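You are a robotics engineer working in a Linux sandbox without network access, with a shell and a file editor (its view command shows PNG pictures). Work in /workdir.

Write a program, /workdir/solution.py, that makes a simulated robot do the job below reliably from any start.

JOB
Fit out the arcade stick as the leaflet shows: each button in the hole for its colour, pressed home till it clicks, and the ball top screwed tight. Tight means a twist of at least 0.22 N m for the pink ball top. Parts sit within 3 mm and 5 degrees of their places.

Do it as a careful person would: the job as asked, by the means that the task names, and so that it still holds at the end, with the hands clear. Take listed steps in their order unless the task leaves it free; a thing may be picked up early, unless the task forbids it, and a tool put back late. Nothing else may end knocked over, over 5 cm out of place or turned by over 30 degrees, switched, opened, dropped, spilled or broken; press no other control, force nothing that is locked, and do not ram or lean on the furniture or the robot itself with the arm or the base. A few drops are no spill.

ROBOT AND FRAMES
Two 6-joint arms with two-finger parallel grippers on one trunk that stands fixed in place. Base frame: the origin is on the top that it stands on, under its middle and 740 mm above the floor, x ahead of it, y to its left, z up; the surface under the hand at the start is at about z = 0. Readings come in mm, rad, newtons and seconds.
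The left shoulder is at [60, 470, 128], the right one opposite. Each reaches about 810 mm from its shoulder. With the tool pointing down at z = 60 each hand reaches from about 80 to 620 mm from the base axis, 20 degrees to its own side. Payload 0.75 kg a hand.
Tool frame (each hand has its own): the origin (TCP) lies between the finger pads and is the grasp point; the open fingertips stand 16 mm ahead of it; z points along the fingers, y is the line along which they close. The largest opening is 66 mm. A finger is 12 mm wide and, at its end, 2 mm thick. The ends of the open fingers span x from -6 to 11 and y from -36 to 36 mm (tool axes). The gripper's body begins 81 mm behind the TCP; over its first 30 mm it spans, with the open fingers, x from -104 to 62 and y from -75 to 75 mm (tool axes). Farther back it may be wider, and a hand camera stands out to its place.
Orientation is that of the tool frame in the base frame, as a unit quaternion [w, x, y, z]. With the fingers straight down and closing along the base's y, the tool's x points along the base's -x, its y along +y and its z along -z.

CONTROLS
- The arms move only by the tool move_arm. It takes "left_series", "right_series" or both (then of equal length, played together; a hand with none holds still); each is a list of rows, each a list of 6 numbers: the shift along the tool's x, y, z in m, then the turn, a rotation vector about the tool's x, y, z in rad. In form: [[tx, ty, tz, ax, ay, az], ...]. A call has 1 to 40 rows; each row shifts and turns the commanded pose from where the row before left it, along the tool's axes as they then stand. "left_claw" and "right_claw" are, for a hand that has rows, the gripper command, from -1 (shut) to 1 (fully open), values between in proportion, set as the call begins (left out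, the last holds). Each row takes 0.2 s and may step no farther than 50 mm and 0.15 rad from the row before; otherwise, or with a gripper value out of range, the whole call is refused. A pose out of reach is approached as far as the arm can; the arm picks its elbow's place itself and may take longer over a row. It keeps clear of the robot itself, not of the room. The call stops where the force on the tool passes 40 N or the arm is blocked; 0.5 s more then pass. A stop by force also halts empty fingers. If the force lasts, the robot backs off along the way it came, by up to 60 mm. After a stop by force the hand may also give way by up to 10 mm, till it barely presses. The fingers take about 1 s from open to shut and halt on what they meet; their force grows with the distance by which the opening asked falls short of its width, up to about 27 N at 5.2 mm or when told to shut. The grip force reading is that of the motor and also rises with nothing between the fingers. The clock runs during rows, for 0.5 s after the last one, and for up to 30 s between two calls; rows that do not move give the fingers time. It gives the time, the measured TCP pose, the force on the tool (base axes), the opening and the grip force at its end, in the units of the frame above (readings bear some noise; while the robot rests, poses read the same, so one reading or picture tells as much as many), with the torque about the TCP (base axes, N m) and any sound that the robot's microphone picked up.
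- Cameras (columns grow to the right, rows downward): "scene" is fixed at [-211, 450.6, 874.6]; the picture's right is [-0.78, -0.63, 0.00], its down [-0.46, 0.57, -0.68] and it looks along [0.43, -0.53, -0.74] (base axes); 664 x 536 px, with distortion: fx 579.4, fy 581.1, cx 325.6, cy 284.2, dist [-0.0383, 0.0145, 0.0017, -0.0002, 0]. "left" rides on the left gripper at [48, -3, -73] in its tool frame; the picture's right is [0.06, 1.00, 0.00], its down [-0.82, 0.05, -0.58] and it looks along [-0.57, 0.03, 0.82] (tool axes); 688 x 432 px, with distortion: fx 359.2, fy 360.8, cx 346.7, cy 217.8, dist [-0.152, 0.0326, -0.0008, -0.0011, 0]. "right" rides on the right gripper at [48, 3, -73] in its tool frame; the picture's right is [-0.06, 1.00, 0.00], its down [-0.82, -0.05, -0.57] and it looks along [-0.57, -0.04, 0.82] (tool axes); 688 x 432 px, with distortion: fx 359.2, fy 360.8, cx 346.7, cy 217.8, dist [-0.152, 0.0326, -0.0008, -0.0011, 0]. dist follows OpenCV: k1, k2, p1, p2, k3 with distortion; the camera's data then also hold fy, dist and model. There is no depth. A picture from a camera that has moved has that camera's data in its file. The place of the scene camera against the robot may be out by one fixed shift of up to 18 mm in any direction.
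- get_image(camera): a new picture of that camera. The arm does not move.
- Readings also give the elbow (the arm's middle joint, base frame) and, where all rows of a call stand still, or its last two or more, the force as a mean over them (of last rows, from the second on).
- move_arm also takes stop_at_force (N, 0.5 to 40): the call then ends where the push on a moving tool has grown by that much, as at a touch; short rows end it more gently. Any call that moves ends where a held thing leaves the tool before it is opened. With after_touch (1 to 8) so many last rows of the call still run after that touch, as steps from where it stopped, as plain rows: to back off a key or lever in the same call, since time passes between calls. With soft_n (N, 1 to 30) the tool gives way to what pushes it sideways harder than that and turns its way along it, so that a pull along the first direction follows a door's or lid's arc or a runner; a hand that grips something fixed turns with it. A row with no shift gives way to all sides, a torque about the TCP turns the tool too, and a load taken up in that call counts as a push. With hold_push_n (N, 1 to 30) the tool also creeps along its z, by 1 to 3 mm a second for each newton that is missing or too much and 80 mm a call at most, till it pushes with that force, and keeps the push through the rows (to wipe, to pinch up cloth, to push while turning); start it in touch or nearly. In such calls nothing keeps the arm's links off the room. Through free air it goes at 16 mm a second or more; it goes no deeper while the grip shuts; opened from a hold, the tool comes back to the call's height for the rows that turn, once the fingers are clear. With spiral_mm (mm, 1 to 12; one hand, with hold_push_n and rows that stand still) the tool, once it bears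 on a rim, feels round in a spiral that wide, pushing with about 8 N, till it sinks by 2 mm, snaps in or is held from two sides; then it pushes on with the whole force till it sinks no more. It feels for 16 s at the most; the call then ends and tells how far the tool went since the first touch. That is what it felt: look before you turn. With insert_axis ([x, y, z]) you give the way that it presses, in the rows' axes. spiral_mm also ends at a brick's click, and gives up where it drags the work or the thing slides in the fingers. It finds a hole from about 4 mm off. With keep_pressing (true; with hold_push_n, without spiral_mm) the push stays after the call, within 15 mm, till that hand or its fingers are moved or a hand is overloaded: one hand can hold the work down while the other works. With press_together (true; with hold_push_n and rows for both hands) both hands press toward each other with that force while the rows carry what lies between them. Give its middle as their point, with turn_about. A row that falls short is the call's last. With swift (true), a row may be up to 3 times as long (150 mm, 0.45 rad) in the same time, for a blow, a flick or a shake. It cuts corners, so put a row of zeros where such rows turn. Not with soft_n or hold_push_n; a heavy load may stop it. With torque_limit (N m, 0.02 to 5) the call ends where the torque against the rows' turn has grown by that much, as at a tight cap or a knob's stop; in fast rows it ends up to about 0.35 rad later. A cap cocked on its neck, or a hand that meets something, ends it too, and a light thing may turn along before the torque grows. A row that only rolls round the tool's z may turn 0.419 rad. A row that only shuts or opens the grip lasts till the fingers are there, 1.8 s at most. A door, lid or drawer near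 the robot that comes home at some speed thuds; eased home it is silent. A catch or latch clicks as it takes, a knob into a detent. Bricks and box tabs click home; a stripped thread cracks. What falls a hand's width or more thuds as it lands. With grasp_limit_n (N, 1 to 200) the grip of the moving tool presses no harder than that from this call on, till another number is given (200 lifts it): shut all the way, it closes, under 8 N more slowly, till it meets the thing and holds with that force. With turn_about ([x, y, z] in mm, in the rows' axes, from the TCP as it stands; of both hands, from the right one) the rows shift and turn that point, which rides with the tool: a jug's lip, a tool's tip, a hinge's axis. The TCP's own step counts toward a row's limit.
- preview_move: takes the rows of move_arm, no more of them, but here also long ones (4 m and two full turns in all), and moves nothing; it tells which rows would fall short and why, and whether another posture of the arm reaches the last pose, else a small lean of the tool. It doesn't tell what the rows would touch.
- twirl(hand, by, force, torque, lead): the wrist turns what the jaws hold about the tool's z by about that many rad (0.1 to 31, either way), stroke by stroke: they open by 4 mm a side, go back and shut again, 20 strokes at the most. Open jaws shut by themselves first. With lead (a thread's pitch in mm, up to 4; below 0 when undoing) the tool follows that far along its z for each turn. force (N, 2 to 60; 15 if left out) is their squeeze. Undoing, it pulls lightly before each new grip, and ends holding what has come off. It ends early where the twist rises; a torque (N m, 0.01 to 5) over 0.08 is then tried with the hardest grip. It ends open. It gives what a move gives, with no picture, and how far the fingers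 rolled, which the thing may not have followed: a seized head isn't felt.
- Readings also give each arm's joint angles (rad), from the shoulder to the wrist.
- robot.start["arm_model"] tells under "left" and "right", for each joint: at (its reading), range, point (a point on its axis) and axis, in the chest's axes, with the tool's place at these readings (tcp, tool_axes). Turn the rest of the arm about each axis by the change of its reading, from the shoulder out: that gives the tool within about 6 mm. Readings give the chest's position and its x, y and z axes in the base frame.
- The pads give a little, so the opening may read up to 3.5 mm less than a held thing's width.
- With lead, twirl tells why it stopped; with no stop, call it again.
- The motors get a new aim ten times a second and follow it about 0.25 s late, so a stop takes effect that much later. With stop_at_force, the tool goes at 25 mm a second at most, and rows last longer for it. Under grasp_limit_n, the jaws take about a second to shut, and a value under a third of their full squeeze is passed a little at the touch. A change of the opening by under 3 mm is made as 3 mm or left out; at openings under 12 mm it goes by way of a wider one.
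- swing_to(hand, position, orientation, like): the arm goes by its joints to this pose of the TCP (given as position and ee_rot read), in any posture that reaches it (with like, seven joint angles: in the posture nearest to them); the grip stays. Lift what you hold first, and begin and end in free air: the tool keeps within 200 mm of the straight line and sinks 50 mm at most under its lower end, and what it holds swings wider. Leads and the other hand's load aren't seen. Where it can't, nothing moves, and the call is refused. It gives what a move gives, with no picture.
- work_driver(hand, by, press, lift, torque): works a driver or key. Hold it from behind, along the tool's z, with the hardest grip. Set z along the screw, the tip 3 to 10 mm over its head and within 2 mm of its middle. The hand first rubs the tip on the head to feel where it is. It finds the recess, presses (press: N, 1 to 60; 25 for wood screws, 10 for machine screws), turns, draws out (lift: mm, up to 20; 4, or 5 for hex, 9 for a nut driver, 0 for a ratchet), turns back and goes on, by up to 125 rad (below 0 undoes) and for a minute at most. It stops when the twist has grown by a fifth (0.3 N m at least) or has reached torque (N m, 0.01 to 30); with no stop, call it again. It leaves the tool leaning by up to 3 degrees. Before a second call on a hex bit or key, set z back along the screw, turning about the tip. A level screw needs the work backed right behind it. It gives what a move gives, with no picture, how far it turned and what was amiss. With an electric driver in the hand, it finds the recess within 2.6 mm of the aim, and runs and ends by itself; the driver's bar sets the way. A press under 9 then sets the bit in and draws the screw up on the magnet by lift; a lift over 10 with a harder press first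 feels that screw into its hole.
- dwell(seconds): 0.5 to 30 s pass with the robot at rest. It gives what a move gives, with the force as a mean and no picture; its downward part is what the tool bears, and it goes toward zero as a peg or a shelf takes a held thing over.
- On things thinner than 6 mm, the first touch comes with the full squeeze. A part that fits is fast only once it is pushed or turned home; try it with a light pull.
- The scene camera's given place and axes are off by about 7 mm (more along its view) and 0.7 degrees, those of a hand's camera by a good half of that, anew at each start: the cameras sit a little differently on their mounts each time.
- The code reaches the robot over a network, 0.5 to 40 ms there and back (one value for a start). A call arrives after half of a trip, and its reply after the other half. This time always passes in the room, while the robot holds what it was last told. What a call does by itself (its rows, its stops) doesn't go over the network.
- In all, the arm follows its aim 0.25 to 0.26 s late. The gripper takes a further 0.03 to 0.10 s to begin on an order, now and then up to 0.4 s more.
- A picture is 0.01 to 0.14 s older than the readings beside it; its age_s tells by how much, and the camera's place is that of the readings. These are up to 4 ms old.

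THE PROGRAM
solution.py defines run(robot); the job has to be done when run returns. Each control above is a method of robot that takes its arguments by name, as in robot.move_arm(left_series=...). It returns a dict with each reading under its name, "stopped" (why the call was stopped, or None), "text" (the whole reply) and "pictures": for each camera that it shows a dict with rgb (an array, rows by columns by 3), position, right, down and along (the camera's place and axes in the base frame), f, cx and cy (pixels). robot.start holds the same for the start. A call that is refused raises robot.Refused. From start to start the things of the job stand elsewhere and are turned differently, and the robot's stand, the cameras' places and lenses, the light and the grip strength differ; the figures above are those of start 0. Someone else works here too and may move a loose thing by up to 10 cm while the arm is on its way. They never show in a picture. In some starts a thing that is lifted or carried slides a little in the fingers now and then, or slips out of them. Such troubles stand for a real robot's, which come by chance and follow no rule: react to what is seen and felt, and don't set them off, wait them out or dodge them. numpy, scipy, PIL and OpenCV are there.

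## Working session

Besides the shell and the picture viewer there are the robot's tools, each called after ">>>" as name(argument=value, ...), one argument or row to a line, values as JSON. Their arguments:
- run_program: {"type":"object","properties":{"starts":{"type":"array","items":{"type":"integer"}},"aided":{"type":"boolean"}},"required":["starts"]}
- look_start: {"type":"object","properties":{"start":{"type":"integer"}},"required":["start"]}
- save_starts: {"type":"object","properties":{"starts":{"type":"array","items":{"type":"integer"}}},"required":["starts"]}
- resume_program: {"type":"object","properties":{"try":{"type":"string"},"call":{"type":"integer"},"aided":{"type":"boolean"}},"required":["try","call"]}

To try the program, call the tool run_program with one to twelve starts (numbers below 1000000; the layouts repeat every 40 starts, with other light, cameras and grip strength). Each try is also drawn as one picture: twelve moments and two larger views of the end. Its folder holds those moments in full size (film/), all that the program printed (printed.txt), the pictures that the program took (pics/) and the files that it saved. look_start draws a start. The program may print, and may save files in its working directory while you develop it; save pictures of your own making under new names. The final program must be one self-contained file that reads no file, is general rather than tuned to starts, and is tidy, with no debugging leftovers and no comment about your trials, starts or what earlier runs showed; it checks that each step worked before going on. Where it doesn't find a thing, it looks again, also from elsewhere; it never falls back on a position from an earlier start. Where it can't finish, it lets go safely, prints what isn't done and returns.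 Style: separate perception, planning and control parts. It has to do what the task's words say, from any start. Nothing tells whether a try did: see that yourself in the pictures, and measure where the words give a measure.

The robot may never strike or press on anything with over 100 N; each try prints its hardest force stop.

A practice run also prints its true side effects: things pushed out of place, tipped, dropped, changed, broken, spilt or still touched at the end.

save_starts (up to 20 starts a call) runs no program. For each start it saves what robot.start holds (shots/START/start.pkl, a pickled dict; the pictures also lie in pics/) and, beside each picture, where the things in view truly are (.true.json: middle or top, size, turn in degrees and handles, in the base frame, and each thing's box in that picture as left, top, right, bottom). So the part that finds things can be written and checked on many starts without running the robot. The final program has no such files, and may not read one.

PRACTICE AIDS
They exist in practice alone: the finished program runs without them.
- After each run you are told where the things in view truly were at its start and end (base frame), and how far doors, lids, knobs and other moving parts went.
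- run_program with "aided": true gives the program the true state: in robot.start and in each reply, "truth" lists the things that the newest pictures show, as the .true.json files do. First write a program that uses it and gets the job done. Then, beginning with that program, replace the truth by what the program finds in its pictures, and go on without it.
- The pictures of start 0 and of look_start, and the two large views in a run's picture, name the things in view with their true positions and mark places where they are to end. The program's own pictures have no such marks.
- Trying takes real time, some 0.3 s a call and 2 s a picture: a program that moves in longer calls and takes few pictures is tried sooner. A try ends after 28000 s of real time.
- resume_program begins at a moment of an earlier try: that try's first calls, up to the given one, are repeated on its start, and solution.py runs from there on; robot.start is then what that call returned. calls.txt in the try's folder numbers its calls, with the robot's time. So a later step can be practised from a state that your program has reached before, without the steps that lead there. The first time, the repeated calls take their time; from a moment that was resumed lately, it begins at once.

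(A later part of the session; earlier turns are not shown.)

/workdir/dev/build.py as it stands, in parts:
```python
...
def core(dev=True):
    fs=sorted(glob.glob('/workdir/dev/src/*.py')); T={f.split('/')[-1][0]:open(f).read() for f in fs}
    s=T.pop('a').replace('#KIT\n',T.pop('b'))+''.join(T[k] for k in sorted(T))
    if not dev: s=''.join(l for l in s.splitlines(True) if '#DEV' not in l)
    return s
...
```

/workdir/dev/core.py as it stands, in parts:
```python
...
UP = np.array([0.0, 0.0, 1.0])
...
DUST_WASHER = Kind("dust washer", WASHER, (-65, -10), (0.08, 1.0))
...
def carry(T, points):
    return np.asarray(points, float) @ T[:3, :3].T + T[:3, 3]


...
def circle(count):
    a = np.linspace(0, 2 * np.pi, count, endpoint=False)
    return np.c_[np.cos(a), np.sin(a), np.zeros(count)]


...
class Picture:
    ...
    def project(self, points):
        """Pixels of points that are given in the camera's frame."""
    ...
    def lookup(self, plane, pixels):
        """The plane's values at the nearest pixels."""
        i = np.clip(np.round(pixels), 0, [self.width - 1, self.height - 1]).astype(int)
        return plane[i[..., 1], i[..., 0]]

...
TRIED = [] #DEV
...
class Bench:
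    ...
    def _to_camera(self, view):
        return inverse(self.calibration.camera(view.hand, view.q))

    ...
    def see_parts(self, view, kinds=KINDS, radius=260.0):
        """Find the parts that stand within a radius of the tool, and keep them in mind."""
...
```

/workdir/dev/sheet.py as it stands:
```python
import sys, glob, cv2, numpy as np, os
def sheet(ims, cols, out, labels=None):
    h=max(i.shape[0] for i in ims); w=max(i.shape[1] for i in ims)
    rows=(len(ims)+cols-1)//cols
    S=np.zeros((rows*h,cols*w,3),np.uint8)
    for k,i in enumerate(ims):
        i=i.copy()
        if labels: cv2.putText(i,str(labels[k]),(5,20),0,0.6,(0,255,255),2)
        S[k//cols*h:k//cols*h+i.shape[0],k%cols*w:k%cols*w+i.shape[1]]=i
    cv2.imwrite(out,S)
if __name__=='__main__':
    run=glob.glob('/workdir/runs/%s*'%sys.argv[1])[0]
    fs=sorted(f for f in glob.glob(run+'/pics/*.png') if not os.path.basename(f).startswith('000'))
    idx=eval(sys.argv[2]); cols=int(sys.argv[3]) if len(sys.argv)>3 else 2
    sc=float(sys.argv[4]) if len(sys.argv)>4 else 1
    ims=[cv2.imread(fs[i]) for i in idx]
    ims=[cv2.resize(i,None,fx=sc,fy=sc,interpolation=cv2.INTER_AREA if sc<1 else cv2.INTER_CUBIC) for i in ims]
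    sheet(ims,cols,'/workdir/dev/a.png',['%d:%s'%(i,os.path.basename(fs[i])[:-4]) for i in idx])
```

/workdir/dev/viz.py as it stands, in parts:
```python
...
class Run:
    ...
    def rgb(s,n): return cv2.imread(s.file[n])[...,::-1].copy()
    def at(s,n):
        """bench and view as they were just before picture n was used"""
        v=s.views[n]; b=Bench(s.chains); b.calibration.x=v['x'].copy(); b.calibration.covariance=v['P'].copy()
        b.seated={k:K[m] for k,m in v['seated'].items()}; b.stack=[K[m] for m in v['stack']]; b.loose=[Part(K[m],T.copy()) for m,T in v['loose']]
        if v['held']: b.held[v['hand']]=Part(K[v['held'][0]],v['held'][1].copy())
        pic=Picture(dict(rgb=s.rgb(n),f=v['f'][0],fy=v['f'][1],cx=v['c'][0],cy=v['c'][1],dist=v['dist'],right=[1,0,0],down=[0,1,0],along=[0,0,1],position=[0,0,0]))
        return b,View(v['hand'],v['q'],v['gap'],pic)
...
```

>>> run_program(
  starts=[9,10,11,12,13,14],
  aided=true,
)

```text
start 9: the program ran to its end; ended at 667 s after 347 calls; force stops 0; side effects: none; picture: runs/021_start9/film.png
truly, at the start (base frame, mm): arcade stick case middle [259.0, -119.0, 44.0], turned -167.0 degrees; shaft sleeve middle [330.0, 121.0, 17.0], turned -77.0 degrees; dust washer middle [314.0, 194.0, 17.0], turned -77.0 degrees; red arcade button middle [294.0, -420.0, 18.0], turned -89.0 degrees; yellow arcade button middle [218.0, -346.0, 18.0], turned -89.0 degrees; green arcade button middle [369.0, -419.0, 18.0], turned -89.0 degrees; blue arcade button middle [220.0, -496.0, 18.0], turned -89.0 degrees; yellow arcade button middle [295.0, -495.0, 18.0], turned -89.0 degrees; blue arcade button middle [368.0, -344.0, 18.0], turned -89.0 degrees; red arcade button middle [219.0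, -421.0, 18.0], turned -89.0 degrees; green arcade button middle [293.0, -345.0, 18.0], turned -89.0 degrees; small white button middle [216.0, 172.0, 18.0], turned -77.0 degrees; small orange button middle [233.0, 99.0, 18.0], turned -77.0 degrees; small white button middle [200.0, 245.0, 18.0], turned -77.0 degrees; pink ball top middle [297.0, 267.0, 20.0], turned -77.0 degrees; purple t-shirt middle [592.0, 388.0, 44.0], its own corners (two of the hem, then the upper outer ends) [[498.0, 380.0, 3.0], [602.0, 406.0, 2.0], [511.0, 259.0, 12.0], [523.0, 447.0, 1.0]], the middle of its top edge [702.0, 356.0, 5.0], 12% lying open
truly, at the end (base frame, mm): arcade stick case middle [259.0, -119.0, 44.0], turned -167.0 degrees; shaft sleeve middle [339.0, -92.0, 67.0], turned -93.0 degrees; dust washer middle [322.0, -37.0, 55.0], turned -85.0 degrees; red arcade button middle [191.0, -103.0, 48.0], turned -31.0 degrees; yellow arcade button middle [260.0, -73.0, 48.0], turned -60.0 degrees; green arcade button middle [200.0, -142.0, 48.0], turned -33.0 degrees; blue arcade button middle [163.0, -144.0, 48.0], turned -5.0 degrees; yellow arcade button middle [236.0, -133.0, 48.0], turned -17.0 degrees; blue arcade button middle [227.0, -94.0, 48.0], turned -43.0 degrees; red arcade button middle [269.0, -112.0, 48.0], turned -41.0 degrees; green arcade button middle [153.0, -105.0, 48.0], turned -42.0 degrees; small white button middle [249.0, -189.0, 48.0], turned -111.0 degrees; small orange button middle [213.0, -197.0, 48.0], turned -86.0 degrees; small white button middle [177.0, -206.0, 48.0], turned -102.0 degrees; pink ball top middle [295.0, 271.0, 20.0], turned -77.0 degrees; white button tray middle [309.0, -425.0, 6.0], turned -89.0 degrees
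0, -197.0, 48.0] in case [56.16 63.05 -6.  ] [34.0, 62.0] tilt 0 yaw -86.0
   truth small white button [177.0, -206.0, 48.0] in case [93.26 63.92 -6.  ] [34.0, 62.0] tilt 0 yaw -102.0
   truth pink ball top [295.0, 271.0, 20.0] in case [-126.73 -375.47  -34.  ] [4.0, 37.0] tilt 0 yaw -77.0
   truth white button tray [309.0, -425.0, 6.0] in case [ 12.63 306.58 -48.  ] [0.0, 12.0] tilt 0 yaw -89.0
=================================================================================================================================================================================================================================================================================================================================================================================================================================================================================================================================================================================================================================================================================================================================================================================================================================================================================================================================================================================================================================================================================================================================================================================================================================================================================================================================================================================================================================================================================================================================================================================================================================================================================================================================================================================================================================================================================================================================================================================================================================================================================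===================================================================================================

start 10: the program ran to its end; ended at 160 s after 108 calls; force stops 6, the hardest at 44 N; side effects: none; picture: runs/021_start10/film.png
truly, at the start (base frame, mm): arcade stick case middle [258.0, -161.0, 44.0], turned 152.0 degrees; shaft sleeve middle [350.0, 74.0, 17.0], turned -85.0 degrees; dust washer middle [344.0, 148.0, 17.0], turned -85.0 degrees; red arcade button middle [287.0, -454.0, 18.0], turned 91.0 degrees; yellow arcade button middle [225.0, -380.0, 18.0], turned -90.0 degrees; green arcade button middle [375.0, -455.0, 18.0], turned -90.0 degrees; blue arcade button middle [225.0, -530.0, 18.0], turned -90.0 degrees; yellow arcade button middle [300.0, -530.0, 18.0], turned -90.0 degrees; blue arcade button middle [375.0, -380.0, 18.0], turned -90.0 degrees; red arcade button middle [225.0, -455.0, 18.0], turned -90.0 degrees; green arcade button middle [300.0, -380.0, 18.0], turned -90.0 degrees; small white button middle [244.0, 140.0, 18.0], turned -85.0 degrees; small orange button middle [250.0, 66.0, 18.0], turned -85.0 degrees; small white button middle [238.0, 215.0, 18.0], turned -85.0 degrees; white button tray middle [315.0, -460.0, 6.0], turned -90.0 degrees; purple t-shirt middle [592.0, 338.0, 44.0], its own corners (two of the hem, then the upper outer ends) [[498.0, 330.0, 3.0], [602.0, 356.0, 2.0], [511.0, 209.0, 12.0], [523.0, 397.0, 1.0]], the middle of its top edge [702.0, 306.0, 5.0], 12% lying open
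truly, at the end (base frame, mm): arcade stick case middle [258.0, -161.0, 44.0], turned 152.0 degrees; shaft sleeve middle [350.0, 74.0, 17.0], turned -85.0 degrees; dust washer middle [344.0, 148.0, 17.0], turned -85.0 degrees; red arcade button middle [287.0, -454.0, 18.0], turned 91.0 degrees; yellow arcade button middle [225.0, -380.0, 18.0], turned -90.0 degrees; green arcade button middle [375.0, -455.0, 18.0], turned -90.0 degrees; blue arcade button middle [225.0, -530.0, 18.0], turned -90.0 degrees; yellow arcade button middle [300.0, -530.0, 18.0], turned -90.0 degrees; blue arcade button middle [375.0, -380.0, 18.0], turned -90.0 degrees; red arcade button middle [225.0, -455.0, 18.0], turned -90.0 degrees; green arcade button middle [300.0, -380.0, 18.0], turned -90.0 degrees; small white button middle [205.0, -208.0, 48.0], turned -100.0 degrees; small orange button middle [250.0, 66.0, 18.0], turned -85.0 degrees; small white button middle [238.0, 215.0, 18.0], turned -85.0 degrees; pink ball top middle [338.0, 223.0, 20.0], turned -85.0 degrees; white button tray middle [315.0, -460.0, 6.0], turned -90.0 degrees
18.0] in case [ 112.78 -199.01  -36.  ] [4.0, 32.0] tilt 0 yaw -85.0
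   truth small white button [238.0, 215.0, 18.0] in case [ 193.54 -324.8   -36.  ] [4.0, 32.0] tilt 0 yaw -85.0
   truth pink ball top [338.0, 223.0, 20.0] in case [ 109.09 -378.95  -34.  ] [4.0, 37.0] tilt 0 yaw -85.0
   truth white button tray [315.0, -460.0, 6.0] in case [-192.29  234.39  -48.  ] [0.0, 12.0] tilt 0 yaw -90.0
======================================================================================================================================================================================================================================================================================================================================================================================================================================================================================================================================================================================================================================================================================================================================================================================================================================================================================================================================================================================================================================================================================================================================================================================================================================================================================================================================================================================================================================================================================================================================================================================================================================================================================================================================================================================================================================================================================================================================================================================================================================================================================================================================================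==============================

start 11: the program ran to its end; ended at 842 s after 445 calls; force stops 0; side effects: none; picture: runs/021_start11/film.png
truly, at the start (base frame, mm): arcade stick case middle [278.0, -47.0, 44.0], turned 2.0 degrees; shaft sleeve middle [311.0, 184.0, 17.0], turned -97.0 degrees; red arcade button middle [294.0, -372.0, 18.0], turned -87.0 degrees; yellow arcade button middle [216.0, -301.0, 18.0], turned -87.0 degrees; green arcade button middle [369.0, -368.0, 18.0], turned -87.0 degrees; blue arcade button middle [223.0, -450.0, 18.0], turned -87.0 degrees; yellow arcade button middle [298.0, -447.0, 18.0], turned -87.0 degrees; blue arcade button middle [366.0, -294.0, 18.0], turned -87.0 degrees; red arcade button middle [220.0, -376.0, 18.0], turned -87.0 degrees; green arcade button middle [291.0, -297.0, 18.0], turned -87.0 degrees; small white button middle [221.0, 271.0, 18.0], turned -97.0 degrees; small orange button middle [212.0, 197.0, 18.0], turned -97.0 degrees; small white button middle [231.0, 346.0, 18.0], turned -97.0 degrees; pink ball top middle [330.0, 333.0, 20.0], turned -97.0 degrees; purple t-shirt middle [592.0, 438.0, 44.0], its own corners (two of the hem, then the upper outer ends) [[498.0, 430.0, 3.0], [602.0, 456.0, 2.0], [511.0, 309.0, 12.0], [523.0, 497.0, 1.0]], the middle of its top edge [702.0, 406.0, 5.0], 12% lying open; teal lever tray middle [281.0, 263.0, 11.0], turned -97.0 degrees
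truly, at the end (base frame, mm): arcade stick case middle [278.0, -56.0, 44.0], turned 7.0 degrees; shaft sleeve middle [195.0, -74.0, 67.0], turned -123.0 degrees; dust washer middle [195.0, -74.0, 55.0], turned -138.0 degrees; red arcade button middle [267.0, -62.0, 48.0], turned -41.0 degrees; yellow arcade button middle [302.0, -45.0, 48.0], turned -57.0 degrees; green arcade button middle [339.0, -40.0, 48.0], turned -39.0 degrees; blue arcade button middle [377.0, -43.0, 48.0], turned -37.0 degrees; yellow arcade button middle [272.0, -102.0, 48.0], turned -27.0 degrees; blue arcade button middle [307.0, -84.0, 48.0], turned -53.0 degrees; red arcade button middle [344.0, -80.0, 48.0], turned -64.0 degrees; green arcade button middle [381.0, -83.0, 48.0], turned -70.0 degrees; small white button middle [296.0, 12.0, 48.0], turned -106.0 degrees; small orange button middle [332.0, 16.0, 48.0], turned -86.0 degrees; small white button middle [369.0, 20.0, 48.0], turned -107.0 degrees; pink ball top middle [195.0, -74.0, 101.0], turned -178.0 degrees; white button tray middle [310.0, -376.0, 6.0], turned -87.0 degrees
16.0, 48.0] in case [65.97 66.54 -6.  ] [34.0, 62.0] tilt 0 yaw -86.0
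   truth small white button [369.0, 20.0, 48.0] in case [103.19  66.53  -6.  ] [34.0, 62.0] tilt 0 yaw -107.0
   truth pink ball top [195.0, -74.0, 101.0] in case [-79.92  -8.19  47.  ] [85.0, 118.0] tilt 0 yaw -178.0
   truth white button tray [310.0, -376.0, 6.0] in case [   1.89 -320.82  -48.  ] [0.0, 12.0] tilt 0 yaw -87.0
=======================================================================================================================================================================================================================================================================================================================================================================================================================================================================================================================================================================================================================================================================================================================================================================================================================================================================================================================================================================================================================================================================================================================================================================================================================================================================================================================================================================================================================================================================================================================================================================================================================================================================================================================================================================================================================================================================================================================================================================================================================================================================================================================================================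=============================

start 12: the program ran to its end; ended at 776 s after 437 calls; force stops 0; side effects: none; picture: runs/021_start12/film.png
truly, at the start (base frame, mm): arcade stick case middle [271.0, -62.0, 44.0], turned -7.0 degrees; shaft sleeve middle [340.0, 165.0, 17.0], turned -85.0 degrees; dust washer middle [333.0, 240.0, 17.0], turned -85.0 degrees; red arcade button middle [294.0, -371.0, 18.0], turned -89.0 degrees; yellow arcade button middle [219.0, -296.0, 18.0], turned -89.0 degrees; green arcade button middle [369.0, -370.0, 18.0], turned -89.0 degrees; blue arcade button middle [220.0, -446.0, 18.0], turned -89.0 degrees; yellow arcade button middle [295.0, -446.0, 18.0], turned -89.0 degrees; blue arcade button middle [369.0, -295.0, 18.0], turned -89.0 degrees; red arcade button middle [219.0, -371.0, 18.0], turned -89.0 degrees; green arcade button middle [294.0, -296.0, 18.0], turned -89.0 degrees; small white button middle [233.0, 231.0, 18.0], turned -85.0 degrees; small orange button middle [240.0, 157.0, 18.0], turned -85.0 degrees; small white button middle [227.0, 306.0, 18.0], turned -85.0 degrees; pink ball top middle [326.0, 315.0, 20.0], turned -85.0 degrees; purple t-shirt middle [592.0, 438.0, 44.0], its own corners (two of the hem, then the upper outer ends) [[498.0, 430.0, 3.0], [602.0, 456.0, 2.0], [511.0, 309.0, 12.0], [523.0, 497.0, 1.0]], the middle of its top edge [702.0, 406.0, 5.0], 12% lying open
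truly, at the end (base frame, mm): arcade stick case middle [269.0, -65.0, 44.0], turned -5.0 degrees; shaft sleeve middle [184.0, -66.0, 66.0], turned -118.0 degrees; dust washer middle [183.0, -66.0, 55.0], turned -120.0 degrees; red arcade button middle [257.0, -68.0, 48.0], turned -61.0 degrees; yellow arcade button middle [295.0, -58.0, 48.0], turned -79.0 degrees; green arcade button middle [364.0, -111.0, 48.0], turned -56.0 degrees; blue arcade button middle [368.0, -71.0, 48.0], turned -48.0 degrees; yellow arcade button middle [253.0, -108.0, 48.0], turned -38.0 degrees; blue arcade button middle [291.0, -98.0, 48.0], turned -61.0 degrees; red arcade button middle [328.0, -101.0, 48.0], turned -67.0 degrees; green arcade button middle [332.0, -61.0, 48.0], turned -67.0 degrees; small white button middle [300.0, -1.0, 48.0], turned -93.0 degrees; small orange button middle [337.0, -4.0, 48.0], turned -65.0 degrees; small white button middle [374.0, -8.0, 48.0], turned -93.0 degrees; pink ball top middle [184.0, -65.0, 95.0], turned -142.0 degrees; white button tray middle [309.0, -375.0, 6.0], turned -89.0 degrees
4.0, -8.0, 48.0] in case [95.44 65.03 -6.  ] [34.0, 62.0] tilt 0 yaw -93.0
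   truth pink ball top [184.0, -65.0, 95.0] in case [-89.41  -6.94  41.  ] [79.0, 112.0] tilt 0 yaw -142.0
   truth white button tray [309.0, -375.0, 6.0] in case [  59.91 -305.98  -48.  ] [0.0, 12.0] tilt 0 yaw -89.0
   truth teal lever tray [291.0, 239.0, 11.0] in case [ -6.99 304.63 -43.  ] [0.0, 21.0] tilt 0 yaw -85.0
============================================================================================================================================================================================================================================================================================================================================================================================================================================================================================================================================================================================================================================================================================================================================================================================================================================================================================================================================================================================================================================================================================================================================================================================================================================================================================================================================================================================================================================================================================================================================================================================================================================================================================================================================================================================================================================================================================================================================================================================================================================================================================================================================================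========================

start 13: the program ran to its end; ended at 806 s after 456 calls; force stops 0; side effects: none; picture: runs/021_start13/film.png
truly, at the start (base frame, mm): arcade stick case middle [251.0, -55.0, 44.0], turned 161.0 degrees; shaft sleeve middle [344.0, 158.0, 17.0], turned -89.0 degrees; dust washer middle [342.0, 233.0, 17.0], turned -89.0 degrees; red arcade button middle [300.0, -355.0, 18.0], turned -90.0 degrees; yellow arcade button middle [225.0, -280.0, 18.0], turned -90.0 degrees; green arcade button middle [375.0, -355.0, 18.0], turned -90.0 degrees; blue arcade button middle [225.0, -430.0, 18.0], turned -90.0 degrees; yellow arcade button middle [300.0, -430.0, 18.0], turned -90.0 degrees; blue arcade button middle [375.0, -280.0, 18.0], turned -90.0 degrees; red arcade button middle [225.0, -355.0, 18.0], turned -90.0 degrees; green arcade button middle [300.0, -280.0, 18.0], turned -90.0 degrees; small white button middle [242.0, 231.0, 18.0], turned -89.0 degrees; small orange button middle [244.0, 156.0, 18.0], turned -89.0 degrees; small white button middle [241.0, 306.0, 18.0], turned -89.0 degrees; pink ball top middle [341.0, 308.0, 20.0], turned -89.0 degrees; white button tray middle [315.0, -360.0, 6.0], turned -90.0 degrees
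truly, at the end (base frame, mm): arcade stick case middle [252.0, -56.0, 44.0], turned 161.0 degrees; shaft sleeve middle [334.0, -76.0, 66.0], turned -147.0 degrees; dust washer middle [334.0, -77.0, 55.0], turned -97.0 degrees; red arcade button middle [264.0, -56.0, 48.0], turned -54.0 degrees; yellow arcade button middle [277.0, -18.0, 48.0], turned -75.0 degrees; green arcade button middle [170.0, 13.0, 48.0], turned -30.0 degrees; blue arcade button middle [157.0, -25.0, 48.0], turned -26.0 degrees; yellow arcade button middle [225.0, -56.0, 48.0], turned -30.0 degrees; blue arcade button middle [238.0, -18.0, 48.0], turned -53.0 degrees; red arcade button middle [203.0, -6.0, 48.0], turned -54.0 degrees; green arcade button middle [190.0, -44.0, 48.0], turned -52.0 degrees; small white button middle [136.0, -85.0, 48.0], turned -120.0 degrees; small orange button middle [171.0, -98.0, 48.0], turned -113.0 degrees; small white button middle [206.0, -110.0, 48.0], turned -125.0 degrees; pink ball top middle [334.0, -76.0, 95.0], turned -155.0 degrees; white button tray middle [315.0, -360.0, 6.0], turned -90.0 degrees
-98.0, 48.0] in case [66.42 66.25 -6.  ] [34.0, 62.0] tilt 0 yaw -113.0
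   truth small white button [206.0, -110.0, 48.0] in case [29.42 66.52 -6.  ] [34.0, 62.0] tilt 0 yaw -125.0
   truth pink ball top [334.0, -76.0, 95.0] in case [-81.17  -6.36  41.  ] [79.0, 112.0] tilt 0 yaw -155.0
   truth white button tray [315.0, -360.0, 6.0] in case [-153.3   268.99  -48.  ] [0.0, 12.0] tilt 0 yaw -90.0
=========================================================================================================================================================================================================================================================================================================================================================================================================================================================================================================================================================================================================================================================================================================================================================================================================================================================================================================================================================================================================================================================================================================================================================================================================================================================================================================================================================================================================================================================================================================================================================================================================================================================================================================================================================================================================================================================================================================================================================================================================================================================================================================================================================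===========================

start 14: the program ran to its end; ended at 728 s after 398 calls; force stops 0; side effects: none; picture: runs/021_start14/film.png
truly, at the start (base frame, mm): arcade stick case middle [239.0, -107.0, 44.0], turned 98.0 degrees; dust washer middle [334.0, 209.0, 17.0], turned -88.0 degrees; red arcade button middle [300.0, -405.0, 18.0], turned -90.0 degrees; yellow arcade button middle [225.0, -330.0, 18.0], turned -90.0 degrees; green arcade button middle [375.0, -405.0, 18.0], turned -90.0 degrees; blue arcade button middle [225.0, -480.0, 18.0], turned -90.0 degrees; yellow arcade button middle [300.0, -480.0, 18.0], turned -90.0 degrees; blue arcade button middle [375.0, -330.0, 18.0], turned -90.0 degrees; red arcade button middle [225.0, -405.0, 18.0], turned -90.0 degrees; green arcade button middle [300.0, -330.0, 18.0], turned -90.0 degrees; small white button middle [234.0, 206.0, 18.0], turned -88.0 degrees; small orange button middle [236.0, 131.0, 18.0], turned -88.0 degrees; small white button middle [232.0, 281.0, 18.0], turned -88.0 degrees; pink ball top middle [332.0, 284.0, 20.0], turned -88.0 degrees; white button tray middle [315.0, -410.0, 6.0], turned -90.0 degrees; purple t-shirt middle [592.0, 388.0, 44.0], its own corners (two of the hem, then the upper outer ends) [[498.0, 380.0, 3.0], [602.0, 406.0, 2.0], [511.0, 259.0, 12.0], [523.0, 447.0, 1.0]], the middle of its top edge [702.0, 356.0, 5.0], 12% lying open
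truly, at the end (base frame, mm): arcade stick case middle [239.0, -107.0, 44.0], turned 98.0 degrees; shaft sleeve middle [258.0, -190.0, 67.0], turned -103.0 degrees; dust washer middle [333.0, 210.0, 17.0], turned -89.0 degrees; red arcade button middle [245.0, -118.0, 48.0], turned -40.0 degrees; yellow arcade button middle [227.0, -83.0, 48.0], turned -59.0 degrees; blue arcade button middle [266.0, -78.0, 48.0], turned -23.0 degrees; yellow arcade button middle [284.0, -113.0, 48.0], turned -27.0 degrees; green arcade button middle [222.0, -47.0, 48.0], turned -55.0 degrees; small white button middle [170.0, -91.0, 48.0], turned -115.0 degrees; small orange button middle [165.0, -54.0, 48.0], turned -105.0 degrees; small white button middle [160.0, -18.0, 48.0], turned -116.0 degrees; pink ball top middle [331.0, 285.0, 20.0], turned -89.0 degrees; white button tray middle [315.0, -410.0, 6.0], turned -90.0 degrees; teal lever tray middle [293.0, 209.0, 11.0], turned -89.0 degrees; purple t-shirt middle [592.0, 388.0, 44.0], its own corners (two of the hem, then the upper outer ends) [[498.0, 380.0, 3.0], [602.0, 406.0, 2.0], [511.0, 259.0, 12.0], [523.0, 447.0, 1.0]], the middle of its top edge [702.0, 356.0, 5.0], 12% lying open
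 -54.0, 48.0] in case [61.36 69.3  -6.  ] [34.0, 62.0] tilt 0 yaw -105.0
   truth small white button [160.0, -18.0, 48.0] in case [97.71 69.09 -6.  ] [34.0, 62.0] tilt 0 yaw -116.0
   truth pink ball top [331.0, 285.0, 20.0] in case [ 373.07 -143.58  -34.  ] [4.0, 37.0] tilt 0 yaw -89.0
   truth white button tray [315.0, -410.0, 6.0] in case [-312.46  -28.12  -48.  ] [0.0, 12.0] tilt 0 yaw -90.0
=================================================================================================================================================================================================================================================================================================================================================================================================================================================================================================================================================================================================================================================================================================================================================================================================================================================================================================================================================================================================================================================================================================================================================================================================================================================================================================================================================================================================================================================================================================================================================================================================================================================================================================================================================================================================================================================================================================================================================================================================================================================================================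===================================================================================================
```

```bash
cd /workdir && python3 dev/sm.py 021
```

```text
== 021_start10
[4 7s] case [ 258.34 -165.51 2.63] (0.4543404281139374, True, (2.704004520708263)) (387, 393) <>
[14 28s] case [ 254.29 -160.71 2.66] (0.5585688352584839, True, (8.211566370895325)) (466, 467) <>
[44 85s] fitted small white button q 0.96 colour 1.00 (([-0.01, -0.39, 12.36]), (6.4)) <small white button 0 rig>
Trying again: the right arm was stopped: stopped in row 4 (right hand): the force on the tool passed its limit at 44 N (the readings are from after the stop); the commanded pose is now the m 
[52 95s] press 19 [-0.69 0.12 0.59] [ 1.6 4.6 27.5] 0 <small white button 0 rig>
[53 96s] press 26 [-0.87 0.14 0.42] [ 2.6 4.9 37. ] 0 <small white button 0 rig>
Trying again: the small white button did not click 
[59 103s] press 19 [-2.64 -1.83 -0.35] [ 2. 3.5 33.1] 0 <small white button 0 rig>
[60 104s] press 26 [-2.87 -1.89 -0.47] [ 3.7 6. 37. ] 0 <small white button 0 rig>
Trying again: the small white button did not click 
[66 111s] press 19 [-1.57 -2.09 -0.01] [-0.7 1.8 31.7] 0 <small white button 0 rig>
[67 112s] << stops so far: 2, the hardest at 44 N | stopped in row 4 (right hand): the force on the tool passed its limit at 40 N (the readings are from after the stop); the commanded pose i <small white button 0 rig>
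Trying again: the right arm was stopped: stopped in row 4 (right hand): the force on the tool passed its limit at 40 N (the readings are from after the stop); the commanded pose is now the m 
[72 117s] press 19 [-2.86 0.38 0.44] [ 3.2 5.7 30.9] 0 <small white button 0 rig>
[73 119s] press 26 [-3.04 0.4 0.26] [ 1. 4.3 38.1] 0 <small white button 0 rig>
Trying again: the small white button did not click 
[79 125s] press 19 [-2.21 -4.12 -0.87] [-1.4 -1.1 37.3] 0 <small white button 0 rig>
[80 127s] << stops so far: 3, the hardest at 44 N | stopped in row 4 (right hand): the force on the tool passed its limit at 42 N (the readings are from after the stop); the commanded pose i <small white button 0 rig>
Trying again: the right arm was stopped: stopped in row 4 (right hand): the force on the tool passed its limit at 42 N (the readings are from after the stop); the commanded pose is now the m 
[81 127s] fitted small white button q 0.72 colour 0.38 (([0.09, 0.44, 0.64]), (0.0)) <small white button 0 rig>
[85 132s] press 19 [-1.03 0.48 0.63] [ 3.3 6.2 31.7] 0 <small white button 0 rig>
[86 133s] press 26 [-1.12 0.38 0.53] [ 2.9 6.9 34.4] 0 <small white button 0 rig>
Trying again: the small white button did not click 
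[92 140s] press 19 [-3.32 -3.67 -1.16] [-0.6 3.8 32. ] 0 <small white button 0 rig>
[93 141s] << stops so far: 4, the hardest at 44 N | stopped in row 4 (right hand): the force on the tool passed its limit at 43 N (the readings are from after the stop); the commanded pose i <small white button 0 rig>
Trying again: the right arm was stopped: stopped in row 4 (right hand): the force on the tool passed its limit at 43 N (the readings are from after the stop); the commanded pose is now the m 
[94 141s] fitted small white button q 0.67 colour 0.12 None <small white button 0 rig>
[99 146s] press 19 [-1.64 0.22 0.48] [ 4.1 4.5 30.3] 0 <small white button 0 rig>
[100 148s] << stops so far: 5, the hardest at 44 N | stopped in row 4 (right hand): the force on the tool passed its limit at 40 N (the readings are from after the stop); the commanded pose  <small white button 0 rig>
Trying again: the right arm was stopped: stopped in row 4 (right hand): the force on the tool passed its limit at 40 N (the readings are from after the stop); the commanded pose is now the m 
[105 153s] press 19 [-1.65 -1.19 -0.11] [ 1.4 1.5 35.3] 0 <small white button 0 rig>
[106 155s] << stops so far: 6, the hardest at 44 N | stopped in row 4 (right hand): the force on the tool passed its limit at 40 N (the readings are from after the stop); the commanded pose  <small white button 0 rig>
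Trying again: the right arm was stopped: stopped in row 4 (right hand): the force on the tool passed its limit at 40 N (the readings are from after the stop); the commanded pose is now the m 
FAILED small white button 0 the right arm was stopped: stopped in row 4 (right hand): the force on the tool passed its limit at 40 N (the readings are from after the stop); the commanded pos 
== 021_start11
[2 4s] case [271.15 -47.7 0.05] (0.5897457599639893, True, (1.2268618011104724)) (388, 388) <>
[12 26s] case [271.97 -47.48 0.04] (0.6391663551330566, True, (2.6086233938774144)) (455, 455) <>
[108 197s] hover yellow button [ 238.2 -289.4 5.1] q0.96 moved [29.22 11.08 0.81] <yellow button 4 right 0.>
[287 506s] fitted shaft sleeve q 0.82 colour 0.12 None <shaft sleeve None left 1>
[321 571s] sunk [-0.08 1.04 -2.41] tilt 0.5 in hand [-1.91 0.19 20.16] [ 0.11 -0.22] q 0.65 (153, 158) [-0.2 1.1 -2.4] <ball top None left 0.0 N>
[323 575s] sunk [-1.25 5.18 -2.78] tilt 0.9 in hand [-2.25 -0.17 19.83] [ 0.11 -0.22] q 0.68 (149, 152) [ 1.8 -2.7 3.1] <ball top None left 0.0 N>
[325 579s] << stopped in row 4 (left hand): the held thing left the tool; the commanded pose is now the measured one <ball top None left 0.0 N>
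Trying again: the left arm was stopped: stopped in row 4 (left hand): the held thing left the tool; the commanded pose is now the measured one 
[325 579s] SLIPPED at [191.36 -60.4 129.27] <ball top None left 0.0 N>
[343 616s] case [273.39 -57.05 0.11] (0.5219112634658813, True, (13.336843720758612)) (463, 501) <ball top None right 0.0 >
Trying again: the case is not where it was 
Trying again: the ball top is not where it was 
Trying again: the ball top is not where it was 
Trying again: the ball top is not where it was 
Trying again: the ball top is not where it was 
Trying again: the ball top is not where it was 
Trying again: the ball top is not where it was 
Trying again: the ball top is not where it was 
Trying again: the ball top is not where it was 
FAILED ball top None the ball top is not where it was 
== 021_start12
[2 5s] case [270.05 -57.69 -0.08] (0.5266054272651672, True, (0.6575727075520864)) (303, 303) <>
[12 27s] case [276.66 -63.43 -0.12] (0.5645720958709717, True, (3.164941955247334)) (429, 434) <>
[48 94s] carried in hand [ 6.3 0.64 31.92] [-13.29 -1.06] q 0.89 gap 25.8 <small orange button 1 le>
[287 508s] sunk [ 1.36 -2.27 -1.49] tilt 0.2 in hand [ 6.03 0.08 25.44] [-9.89 0.05] q 1.00 (172, 173) [ 2.3 -10.4 2.6] <shaft sleeve None left 1>
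[289 512s] sunk [ 1.2 -2.71 -1.5 ] tilt 0.7 in hand [ 6. 0.02 25.52] [-9.89 0.21] q 1.00 (174, 176) [ 1.2 -2.7 0.7] <shaft sleeve None left 1>
[294 522s] sunk [-0.33 -0.12 -2.19] tilt 0.3 in hand [ 6.22 0.05 25.55] [-10.46 0.07] q 1.00 (174, 175) [ 3.1 -11.2 1.3] <shaft sleeve None left 1>
[300 531s] fitted shaft sleeve q 0.80 colour 0.12 None <shaft sleeve None left 1>
Trying again: the dust washer is not where it was 
[352 634s] sunk [ 1.27 3.37 -0.98] tilt 0.8 in hand [-1.85 -0.13 20.87] [ 0.23 -0.03] q 1.00 (218, 220) [ 0.5 4.3 14.2] <ball top None right 0.0 >
[354 638s] sunk [ 2.16 5.61 -0.9 ] tilt 1.5 in hand [-1.86 -0.15 20.84] [ 0.23 -0.03] q 0.96 (212, 215) [ 0.3 3.4 13.9] <ball top None right 0.0 >
[433 766s] tighten [0.05 0.18 0.24 0.25 0.23 0.35 0.37] [-0.15 -0.03 -0.02] 32.8 33.2 <ball top None right 0.0 >
== 021_start13
[2 4s] case [252.91 -55.13 2.82] (0.24057625234127045, True, (2.0434733088545523)) (356, 371) <>
[12 26s] case [249.75 -51.68 2.83] (0.4119727909564972, True, (6.283083835960435)) (400, 400) <>
[50 93s] press 19 [ 0.16 -0.14 1.28] [ 1.9 -7.2 18.2] 1 <small white button 0 lef>
[306 532s] fitted shaft sleeve q 0.81 colour 0.00 None <shaft sleeve None left 2>
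[315 550s] case [254.16 -53.05 2.8 ] (0.2885275185108185, True, (2.1799864374773117)) (255, 272) <dust washer None left 20>
[319 558s] case [254.92 -53.17 2.8 ] (0.28415048122406006, True, (0.7248142616515905)) (243, 258) <dust washer None left 20>
[328 575s] case [254.96 -53.46 2.8 ] (0.29052379727363586, True, (0.17152527254050398)) (246, 260) <dust washer None left 20>
Trying again: the case is not where it was 
[452 794s] tighten [0.05 0.18 0.17 0.23 0.25 0.28 0.37 0.34] [ 0.02 0.05 -0.01] 33.0 32.3 <ball top None right 0.0 >
== 021_start14
[2 4s] case [ 239.27 -102.62 1.7 ] (0.29063379764556885, True, (2.040520376435835)) (190, 190) <>
[12 26s] case [ 241.87 -105.12 1.71] (0.7262864708900452, True, (1.1974674653380293)) (492, 493) <>
[34 73s] sunk [-1.28 0.12 0.63] tilt 2.3 in hand [ 7.78 0.13 31.13] [-12.57 -0.41] q 0.96 (193, 193) [ 2.2 -7.3 4.3] <small white button 0 lef>
[44 87s] sunk [-1.19 0.08 0.27] tilt 2.6 in hand [ 8.88 0.13 30.87] [-15.45 -0.45] q 0.96 (199, 199) [ 1.5 -9.5 3.8] <small white button 0 lef>
[51 96s] sunk [-0.62 -0.06 -0.4 ] tilt 1.6 in hand [ 9.63 0.13 30.62] [-17.33 -0.42] q 0.97 (198, 198) [ 0.8 -5.1 0.4] <small white button 0 lef>
[86 148s] fitted small orange button q 0.93 colour 1.00 (([ 1.32, -0.11, 13.8 ]), (6.9)) <small orange button 1 le>
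[335 579s] fitted shaft sleeve q 0.74 colour 0.38 (([-0.39, 0.38, 0.86]), (0.1)) <shaft sleeve None right >
Trying again: the dust washer is not where it was 
Trying again: the dust washer is not where it was 
Trying again: the dust washer is not where it was 
Trying again: the dust washer is not where it was 
Trying again: the dust washer is not where it was 
Trying again: the dust washer is not where it was 
Trying again: the dust washer is not where it was 
Trying again: the dust washer is not where it was 
Trying again: the dust washer is not where it was 
Trying again: the dust washer is not where it was 
FAILED dust washer None the dust washer is not where it was 
== 021_start9
[4 7s] case [ 252.84 -124.3 -2.88] (0.6013807058334351, True, (4.068279231983743)) (396, 423) <>
[14 28s] case [ 251.75 -121.32 -2.91] (0.37221693992614746, True, (1.346783975851868)) (439, 448) <>
Trying again: the dust washer is not where it was 
Trying again: the dust washer is not where it was 
Trying again: the dust washer is not where it was 
Trying again: the dust washer is not where it was 
Trying again: the dust washer is not where it was 
Trying again: the dust washer is not where it was 
Trying again: the dust washer is not where it was 
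Trying again: the dust washer is not where it was 
Trying again: the dust washer is not where it was 
FAILED dust washer None the dust washer is not where it was /workdir/dev/sm.py:21: SyntaxWarning: invalid escape sequence '\]'
  if re.search('Trying|FAILED|SLIPPED|tighten|Error|Traceback|\] case ',l): show=True
```

```bash
cd /workdir && sed -i "s/'Trying|FAILED|SLIPPED|tighten|Error|Traceback|\\\\] case '/r'Trying|FAILED|SLIPPED|tighten|Error|Traceback|\\\\] case '/" dev/sm.py; awk '/ROUTE dust/{p=1} p' runs/021_start9/printed.txt | cut -c1-200 | head -16; echo; awk '/ROUTE dust/{p=1} p' runs/021_start14/printed.txt | cut -c1-200 | head -8;  echo; awk '/ROUTE dust/{p=1} p' runs/021_start12/printed.txt | cut -c1-200 | head -12
```

```text
[299 540s] ROUTE dust washer None left 10.0 [317.41 -41.82  54.  ]
Trying again: the dust washer is not where it was
[304 555s] survey left [300. 260. 210.] [dust washer [311.8 191.8  17.3] q1.00, ball top [296.1 265.3   4.7] q1.00]
[304 555s] ROUTE dust washer None left 10.0 [317.41 -41.82  54.  ]
[306 560s] hover dust washer [312.9 192.1  16.7] q1.00 moved [ 1.16  0.27 -0.58]
[307 562s] down [-0.43 -0.03 -0.35]
[308 564s] gripped 35.8
[310 568s] carried in hand [-0.8   0.28 13.97] [-10.52  -0.  ] q 0.98 gap 34.6
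[312 571s] set down [-0.66  0.54  4.25]
[314 574s] ROUTE dust washer None right 0.0 None
Trying again: the dust washer is not where it was
[319 590s] survey right [300. -70. 210.] [dust washer [318.9 -41.7  52.2] q1.00]
[319 590s] ROUTE dust washer None right 0.0 None
Trying again: the dust washer is not where it was
[323 601s] survey right [300. -70. 210.] [dust washer [318.6 -42.2  52.9] q1.00]
[323 601s] ROUTE dust washer None right 0.0 None

[340 592s] ROUTE dust washer None left 20.0 [ 192.25 -142.37   54.  ]
Trying again: the dust washer is not where it was
[344 603s] survey left [300. 260. 210.] [dust washer [332.6 214.6  14.7] q1.00, ball top [330.4 289.3   2.3] q1.00]
[344 603s] ROUTE dust washer None left 20.0 [ 192.25 -142.37   54.  ]
Trying again: the dust washer is not where it was
[348 614s] survey left [300. 260. 210.] [ball top [330.6 289.3   2.4] q1.00]
[350 616s] survey left [400. 260. 210.] [dust washer [332.3 215.5  16.1] q0.89]
[350 616s] ROUTE dust washer None left 20.0 [ 192.25 -142.37   54.  ]

[305 540s] ROUTE dust washer None left 10.0 None
Trying again: the dust washer is not where it was
[309 550s] survey left [300. 260. 210.] [dust washer [335.1 240.1  18.6] q1.00, ball top [328.8 314.6   5.6] q1.00]
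[309 550s] ROUTE dust washer None left 10.0 None
[311 555s] hover dust washer [335.1 240.1  16.2] q1.00 moved [-0.   -0.03 -2.45]
[312 558s] down [-0.17 -0.67 -1.07]
[313 559s] gripped 36.8
[315 564s] carried in hand [ 3.12  0.21 14.4 ] [-8.72  0.68] q 0.88 gap 36.8
[319 569s] line up [ 0.08 -0.04 -1.79] tilt 0.5 in hand [ 3.26  0.16 14.23] [-9.07  0.37] q 0.85 (150, 152)
[321 575s] sunk [ 0.15 -0.37 -7.1 ] tilt 0.8 in hand [ 3.32  0.09 14.22] [-9.05  0.13] q 0.82 (129, 132) [-0.5  1.7  1.2]
[325 579s] fitted dust washer q 0.85 colour 1.00 (array([-0.08, -0.43, -0.22]), np.float64(0.1))
[325 579s] ROUTE ball top None left 0.0 [231.09  -3.83  54.  ]
```

```bash
cd /workdir && cat > /tmp/t_b.py <<'E'
import sys; sys.path.insert(0,'/workdir/dev')
from viz import *
import core
ims=[]
for run,ns in (('021_start9',(301,317)),('021_start14',(342,346,348)),('021_start12',(307,))):
    R=Run(run)
    for n in ns:
        if n not in R.views: print('no',n,[k for k in R.views if abs(k-n)<4]); continue
        b,v=R.at(n); core.TRIED.clear(); print(run,n,b.see_parts(v,[DUST_WASHER],130),[(t[1],round(t[2],2),round(t[3],2),t[4]) for t in core.TRIED])
        ims.append(cv2.resize(v.picture.rgb[...,::-1],None,fx=.62,fy=.62,interpolation=cv2.INTER_AREA))
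sheet(ims,3,'/workdir/dev/a.png',[str(i) for i in range(len(ims))])
E
python3 /tmp/t_b.py
```

```text
no 301 [299, 302, 304]
021_start9 317 [] [(array([318.43, -41.39,  53.56]), np.float64(0.93), 1.0, np.float64(0.625))]
021_start14 342 [] [(array([335.97, 291.43,  16.27]), np.float64(0.37), 0.59, np.float64(1.0))]
021_start14 346 [] []
021_start14 348 [] [(array([333.03, 290.48,   8.23]), np.float64(0.94), 0.65, np.float64(0.875))]
021_start12 307 [] []
```

View /workdir/dev/a.png

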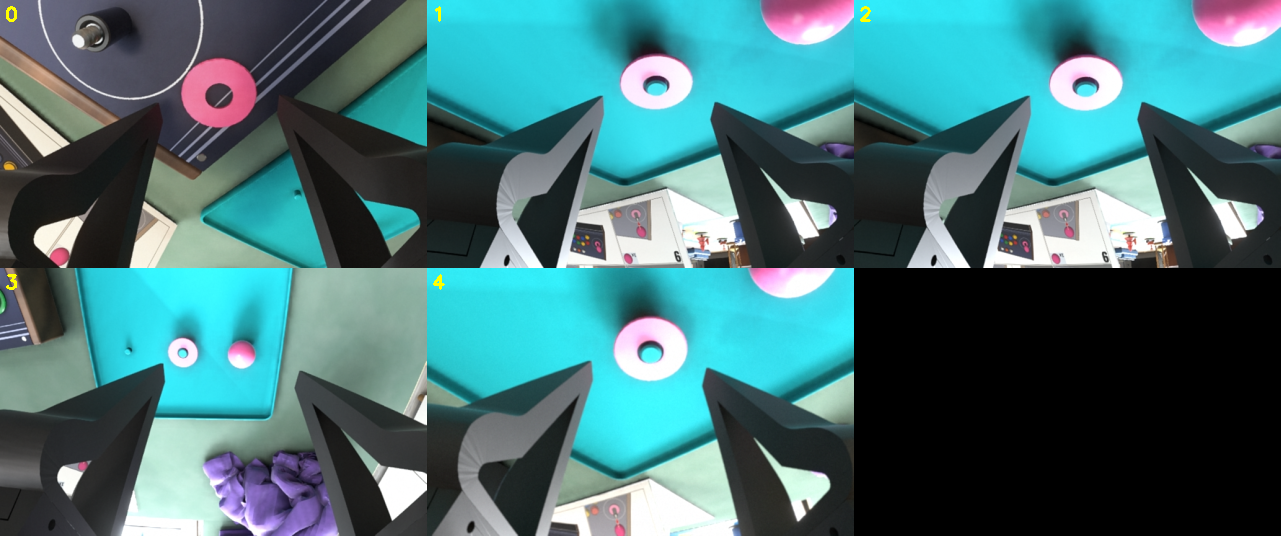

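```bash
cd /workdir && cat > /tmp/t_b.py <<'E'
import sys; sys.path.insert(0,'/workdir/dev')
from viz import *
for run,n,P in (('021_start9',317,(318.4,-41.4,53.6)),('021_start14',342,(332.6,214.6,15)),('021_start14',348,(332.6,214.6,15)),('021_start12',307,(335.1,240.1,16.2))):
    R=Run(run); b,v=R.at(n); T=b._to_camera(v)
    for r in (3,10.5,14,17.5):
        rgb=v.picture.lookup(v.picture.smooth,v.picture.project(carry(T,np.array(P)+2*UP+r*circle(8))))
        hsv=cv2.cvtColor(np.float32(rgb).reshape(1,-1,3)/255,cv2.COLOR_RGB2HSV)[0].T
        print(run,n,r,hsv[0].round(),hsv[1],np.median(rgb,0).round())
E
python3 /tmp/t_b.py; ls shots | wc -l; cat dev/t_find.py | head -50
```

```text
021_start9 317 3 [295. 300. 298. 297. 292. 297. 304. 307.] [0.13 0.11 0.08 0.06 0.13 0.15 0.15 0.15] [66. 57. 66.]
021_start9 317 10.5 [342. 341. 342. 342. 341. 340. 340. 341.] [0.48 0.52 0.56 0.58 0.55 0.51 0.46 0.48] [237. 115. 154.]
021_start9 317 14 [341. 341. 341. 342. 340. 341. 340. 341.] [0.48 0.53 0.58 0.59 0.58 0.51 0.46 0.47] [237. 113. 153.]
021_start9 317 17.5 [340. 340. 341. 341. 340. 341. 340. 341.] [0.47 0.55 0.58 0.6  0.59 0.52 0.45 0.49] [234. 109. 150.]
021_start14 342 3 [185. 191. 225. 252. 192. 185. 185. 185.] [0.66 0.53 0.36 0.35 0.55 0.65 0.68 0.67] [ 79. 203. 219.]
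021_start14 342 10.5 [293. 293. 295. 299. 312. 299. 295. 293.] [0.04 0.03 0.03 0.07 0.22 0.12 0.08 0.06] [254. 238. 255.]
021_start14 342 14 [293. 281. 299. 298. 300. 296. 295. 297.] [0.03 0.01 0.03 0.07 0.12 0.08 0.08 0.06] [254. 238. 255.]
021_start14 342 17.5 [188. 190. 206. 330. 299. 298. 297. 296.] [0.18 0.55 0.37 0.34 0.14 0.09 0.07 0.05] [230. 225. 253.]
021_start14 348 3 [180. 180. 181. 182. 182. 181. 180. 180.] [0.62 0.62 0.6  0.57 0.58 0.6  0.62 0.62] [100. 253. 254.]
021_start14 348 10.5 [299. 300. 300. 300. 300. 299. 297. 299.] [0.05 0.05 0.05 0.08 0.14 0.05 0.04 0.04] [255. 242. 255.]
021_start14 348 14 [300. 300. 299. 302. 300. 300. 300. 304.] [0.03 0.04 0.05 0.06 0.07 0.04 0.04 0.03] [255. 244. 255.]
021_start14 348 17.5 [200. 223. 287. 301. 306. 286. 224. 216.] [0.04 0.06 0.09 0.07 0.1  0.07 0.07 0.05] [244. 239. 254.]
021_start12 307 3 [180. 180. 182. 183. 184. 181. 180. 180.] [0.68 0.68 0.67 0.66 0.67 0.69 0.68 0.68] [ 80. 253. 255.]
021_start12 307 10.5 [ 59. 315. 308. 300. 305. 300. 282. 136.] [0.   0.   0.01 0.12 0.25 0.07 0.   0.  ] [255. 253. 255.]
021_start12 307 14 [241. 303.  85. 300. 300. 299. 273.  86.] [0.   0.   0.   0.1  0.18 0.1  0.   0.  ] [255. 255. 255.]
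021_start12 307 17.5 [197. 297. 302. 300. 300. 300. 336. 183.] [0.01 0.   0.03 0.11 0.18 0.12 0.   0.  ] [254. 250. 255.]
40
from viz import *
import time, core
P=load('013'); Q=load('008')
for p in [P[i] for i in (0,6,12,13,15,18,21,24,30,35,38,43,44,49)]+[Q[i] for i in (3,6,13,23)]:
    pic=p['pic']; hid=finger_mask(pic,p['gap'],inverse(p['mount']),4); t=time.time(); core.TRIED.clear(); out=[]
    c=p['tool'][:3,3]; g=np.arange(-200,200,1.5); X,Y=np.meshgrid(c[0]+g,c[1]+g); F=np.c_[X.ravel(),Y.ravel(),np.full(X.size,4.)]
    on=(np.abs(carry(inverse(p['case']),F)[:,:2])<PANEL_HALF).all(1); F[on,2]=54
    for k in KINDS:
        f=F.copy()
        if k is DUST_WASHER: f[~on,2]=16
        out+=find_standing(pic,p['cam'],hid,k,f)
    print(p['tag'],round(time.time()-t,1),[(o.kind.name,o.foot.round(1).tolist(),round(o.quality,2)) for o in out])
    print('      rej',[(n,f.round().tolist(),round(float(s),2),round(q,2),float(c)) for n,f,s,q,c in core.TRIED if not any(f is o.foot or np.allclose(f,o.foot) for o in out)])
```

```bash
cd /workdir && sed -n '/ROUTE small white button 0/,/^\[51 /p' runs/021_start10/printed.txt | cut -c1-210 | tail -16; echo; sed -n '/ROUTE small white button 0/,/ROUTE small white button 2/p' runs/021_start14/printed.txt | cut -c1-190 | grep -v "hover\|down\|gripped"
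```

```text
[25 56s] hover small white button [240.9 140.3   5.8] q0.90 moved [-4.56 -2.48 -0.02]
[26 58s] down [ 1.84 -0.39  2.28]
[27 60s] again [ 0.68 -0.96 -0.78]
[28 61s] gripped 26.2
[30 66s] carried in hand [ 8.36  0.03 30.7 ] [-18.48  -0.11] q 0.94 gap 26.2
[34 72s] line up [-1.71  0.6   0.97] tilt 0.4 in hand [ 8.47  0.07 30.62] [-18.86  -0.32] q 0.98 (223, 223)
[36 75s] line up [-0.47  1.15 -0.62] tilt 0.6 in hand [ 8.45  0.06 30.63] [-18.84  -0.22] q 0.99 (214, 215)
[38 77s] line up [-0.32  0.99  0.38] tilt 0.0 in hand [ 8.47  0.04 30.63] [-18.89  -0.21] q 0.99 (219, 220)
[40 81s] sunk [ 0.06 -0.34 -6.53] tilt 7.1 in hand [ 6.07 -0.06 31.37] [-11.9    0.14] q 1.00 (209, 211) [1.8 4.9 0.9]
[44 85s] fitted small white button q 0.96 colour 1.00 (array([-0.01, -0.39, 12.36]), np.float64(6.4))
[46 88s] over button [-0.3  0.3 16.5]
[47 90s]    << heard: snap | stops so far: 1, the hardest at 44 N | stopped in row 4 (right hand): the force on the tool passed its limit at 44 N (the readings are from after the stop); the commanded pose is no
Trying again: the right arm was stopped: stopped in row 4 (right hand): the force on the tool passed its limit at 44 N (the readings are from after the stop); the commanded pose is now the measured one
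[48 90s] fitted small white button q 0.81 colour 0.38 (array([0.15, 0.25, 0.39]), np.float64(0.0))
[50 92s] over button [1.15 2.87 7.63]
[51 93s] press 12 [-0.55  0.29  0.69] [-0.2 -0.1 24.2] 0

[20 45s] ROUTE small white button 0 left 10.0 None
[24 55s] again [ 0.28 -0.16 -0.57]
[28 63s] carried in hand [ 6.67  0.22 31.5 ] [-9.81 -0.44] q 0.91 gap 25.5
[32 69s] line up [-0.82 -0.37 -0.74] tilt 0.2 in hand [ 6.8   0.1  31.38] [-10.02  -0.24] q 0.96 (193, 193)
[34 73s] sunk [-1.28  0.12  0.63] tilt 2.3 in hand [ 7.78  0.13 31.13] [-12.57  -0.41] q 0.96 (193, 193) [ 2.2 -7.3  4.3]
[36 76s]   missed by [-0.47 -0.88 -0.56]
[38 78s] line up [-1.08 -0.58  0.35] tilt 0.2 in hand [ 7.72  0.12 31.18] [-12.39  -0.41] q 0.95 (204, 205)
[40 81s] line up [-1.37  0.31  0.14] tilt 0.2 in hand [ 7.72  0.13 31.16] [-12.36  -0.47] q 0.95 (203, 203)
[42 83s] line up [-0.71  0.22 -1.13] tilt 0.1 in hand [ 7.69  0.15 31.25] [-12.44  -0.46] q 0.96 (194, 194)
[44 87s] sunk [-1.19  0.08  0.27] tilt 2.6 in hand [ 8.88  0.13 30.87] [-15.45  -0.45] q 0.96 (199, 199) [ 1.5 -9.5  3.8]
[47 90s] line up [-1.33  0.25 -1.79] tilt 0.1 in hand [ 8.77  0.16 30.96] [-15.3   -0.51] q 0.98 (197, 197)
[49 92s] line up [-0.82  0.16 -1.25] tilt 0.1 in hand [ 8.76  0.16 30.98] [-15.29  -0.52] q 0.98 (198, 198)
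[51 96s] sunk [-0.62 -0.06 -0.4 ] tilt 1.6 in hand [ 9.63  0.13 30.62] [-17.33  -0.42] q 0.97 (198, 198) [ 0.8 -5.1  0.4]
[54 100s] line up [-1.17  0.26 -0.76] tilt 0.3 in hand [ 9.52  0.15 30.69] [-17.2   -0.46] q 0.99 (205, 206)
[56 102s] line up [-1.1   0.06  0.16] tilt 0.2 in hand [ 9.53  0.16 30.62] [-17.12  -0.48] q 0.98 (209, 209)
[58 104s] line up [-1.09  0.05  0.08] tilt 0.2 in hand [ 9.52  0.16 30.65] [-17.13  -0.46] q 0.98 (207, 207)
[60 108s] sunk [ 0.16 -0.34 -5.27] tilt 0.2 in hand [ 9.68  0.24 30.66] [-17.38  -0.67] q 1.00 (178, 179) [ 1.7 -7.   0.4]
[64 112s] fitted small white button q 0.99 colour 0.75 (array([0.49, 0.19, 1.96]), np.float64(0.0))
[66 115s] over button [-0.44 -0.08  6.1 ]
[67 116s]    << heard: snap
[67 116s] press 12 [-0.82  0.13  2.04] [ 0.4 -1.7 14.2] 1
[68 118s] ROUTE small orange button 1 left 0.0 None
[74 131s] carried in hand [ 3.42  0.13 31.31] [ 0.42 -0.29] q 0.99 gap 25.9
[78 137s] line up [-1.37 -0.14 -1.57] tilt 0.3 in hand [ 3.51  0.07 31.32] [ 0.11 -0.14] q 1.00 (199, 201)
[80 140s] line up [-0.1   0.04 -1.05] tilt 0.2 in hand [ 3.49  0.06 31.3 ] [ 0.15 -0.13] q 1.00 (193, 194)
[82 143s] sunk [ 0.84 -0.11 -6.71] tilt 6.4 in hand [ 5.77  0.56 31.14] [-5.97 -1.58] q 0.91 (185, 187) [-1.1 -6.5  2.3]
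[86 148s] fitted small orange button q 0.93 colour 1.00 (array([ 1.32, -0.11, 13.8 ]), np.float64(6.9))
[88 151s] over button [ 0.21 -1.22 20.51]
[89 152s]    << heard: snap
[89 152s] press 12 [-0.13  1.28  0.51] [ 1.2 -0.9 15.7] 1
[90 153s] ROUTE small white button 2 left 0.0 None
```

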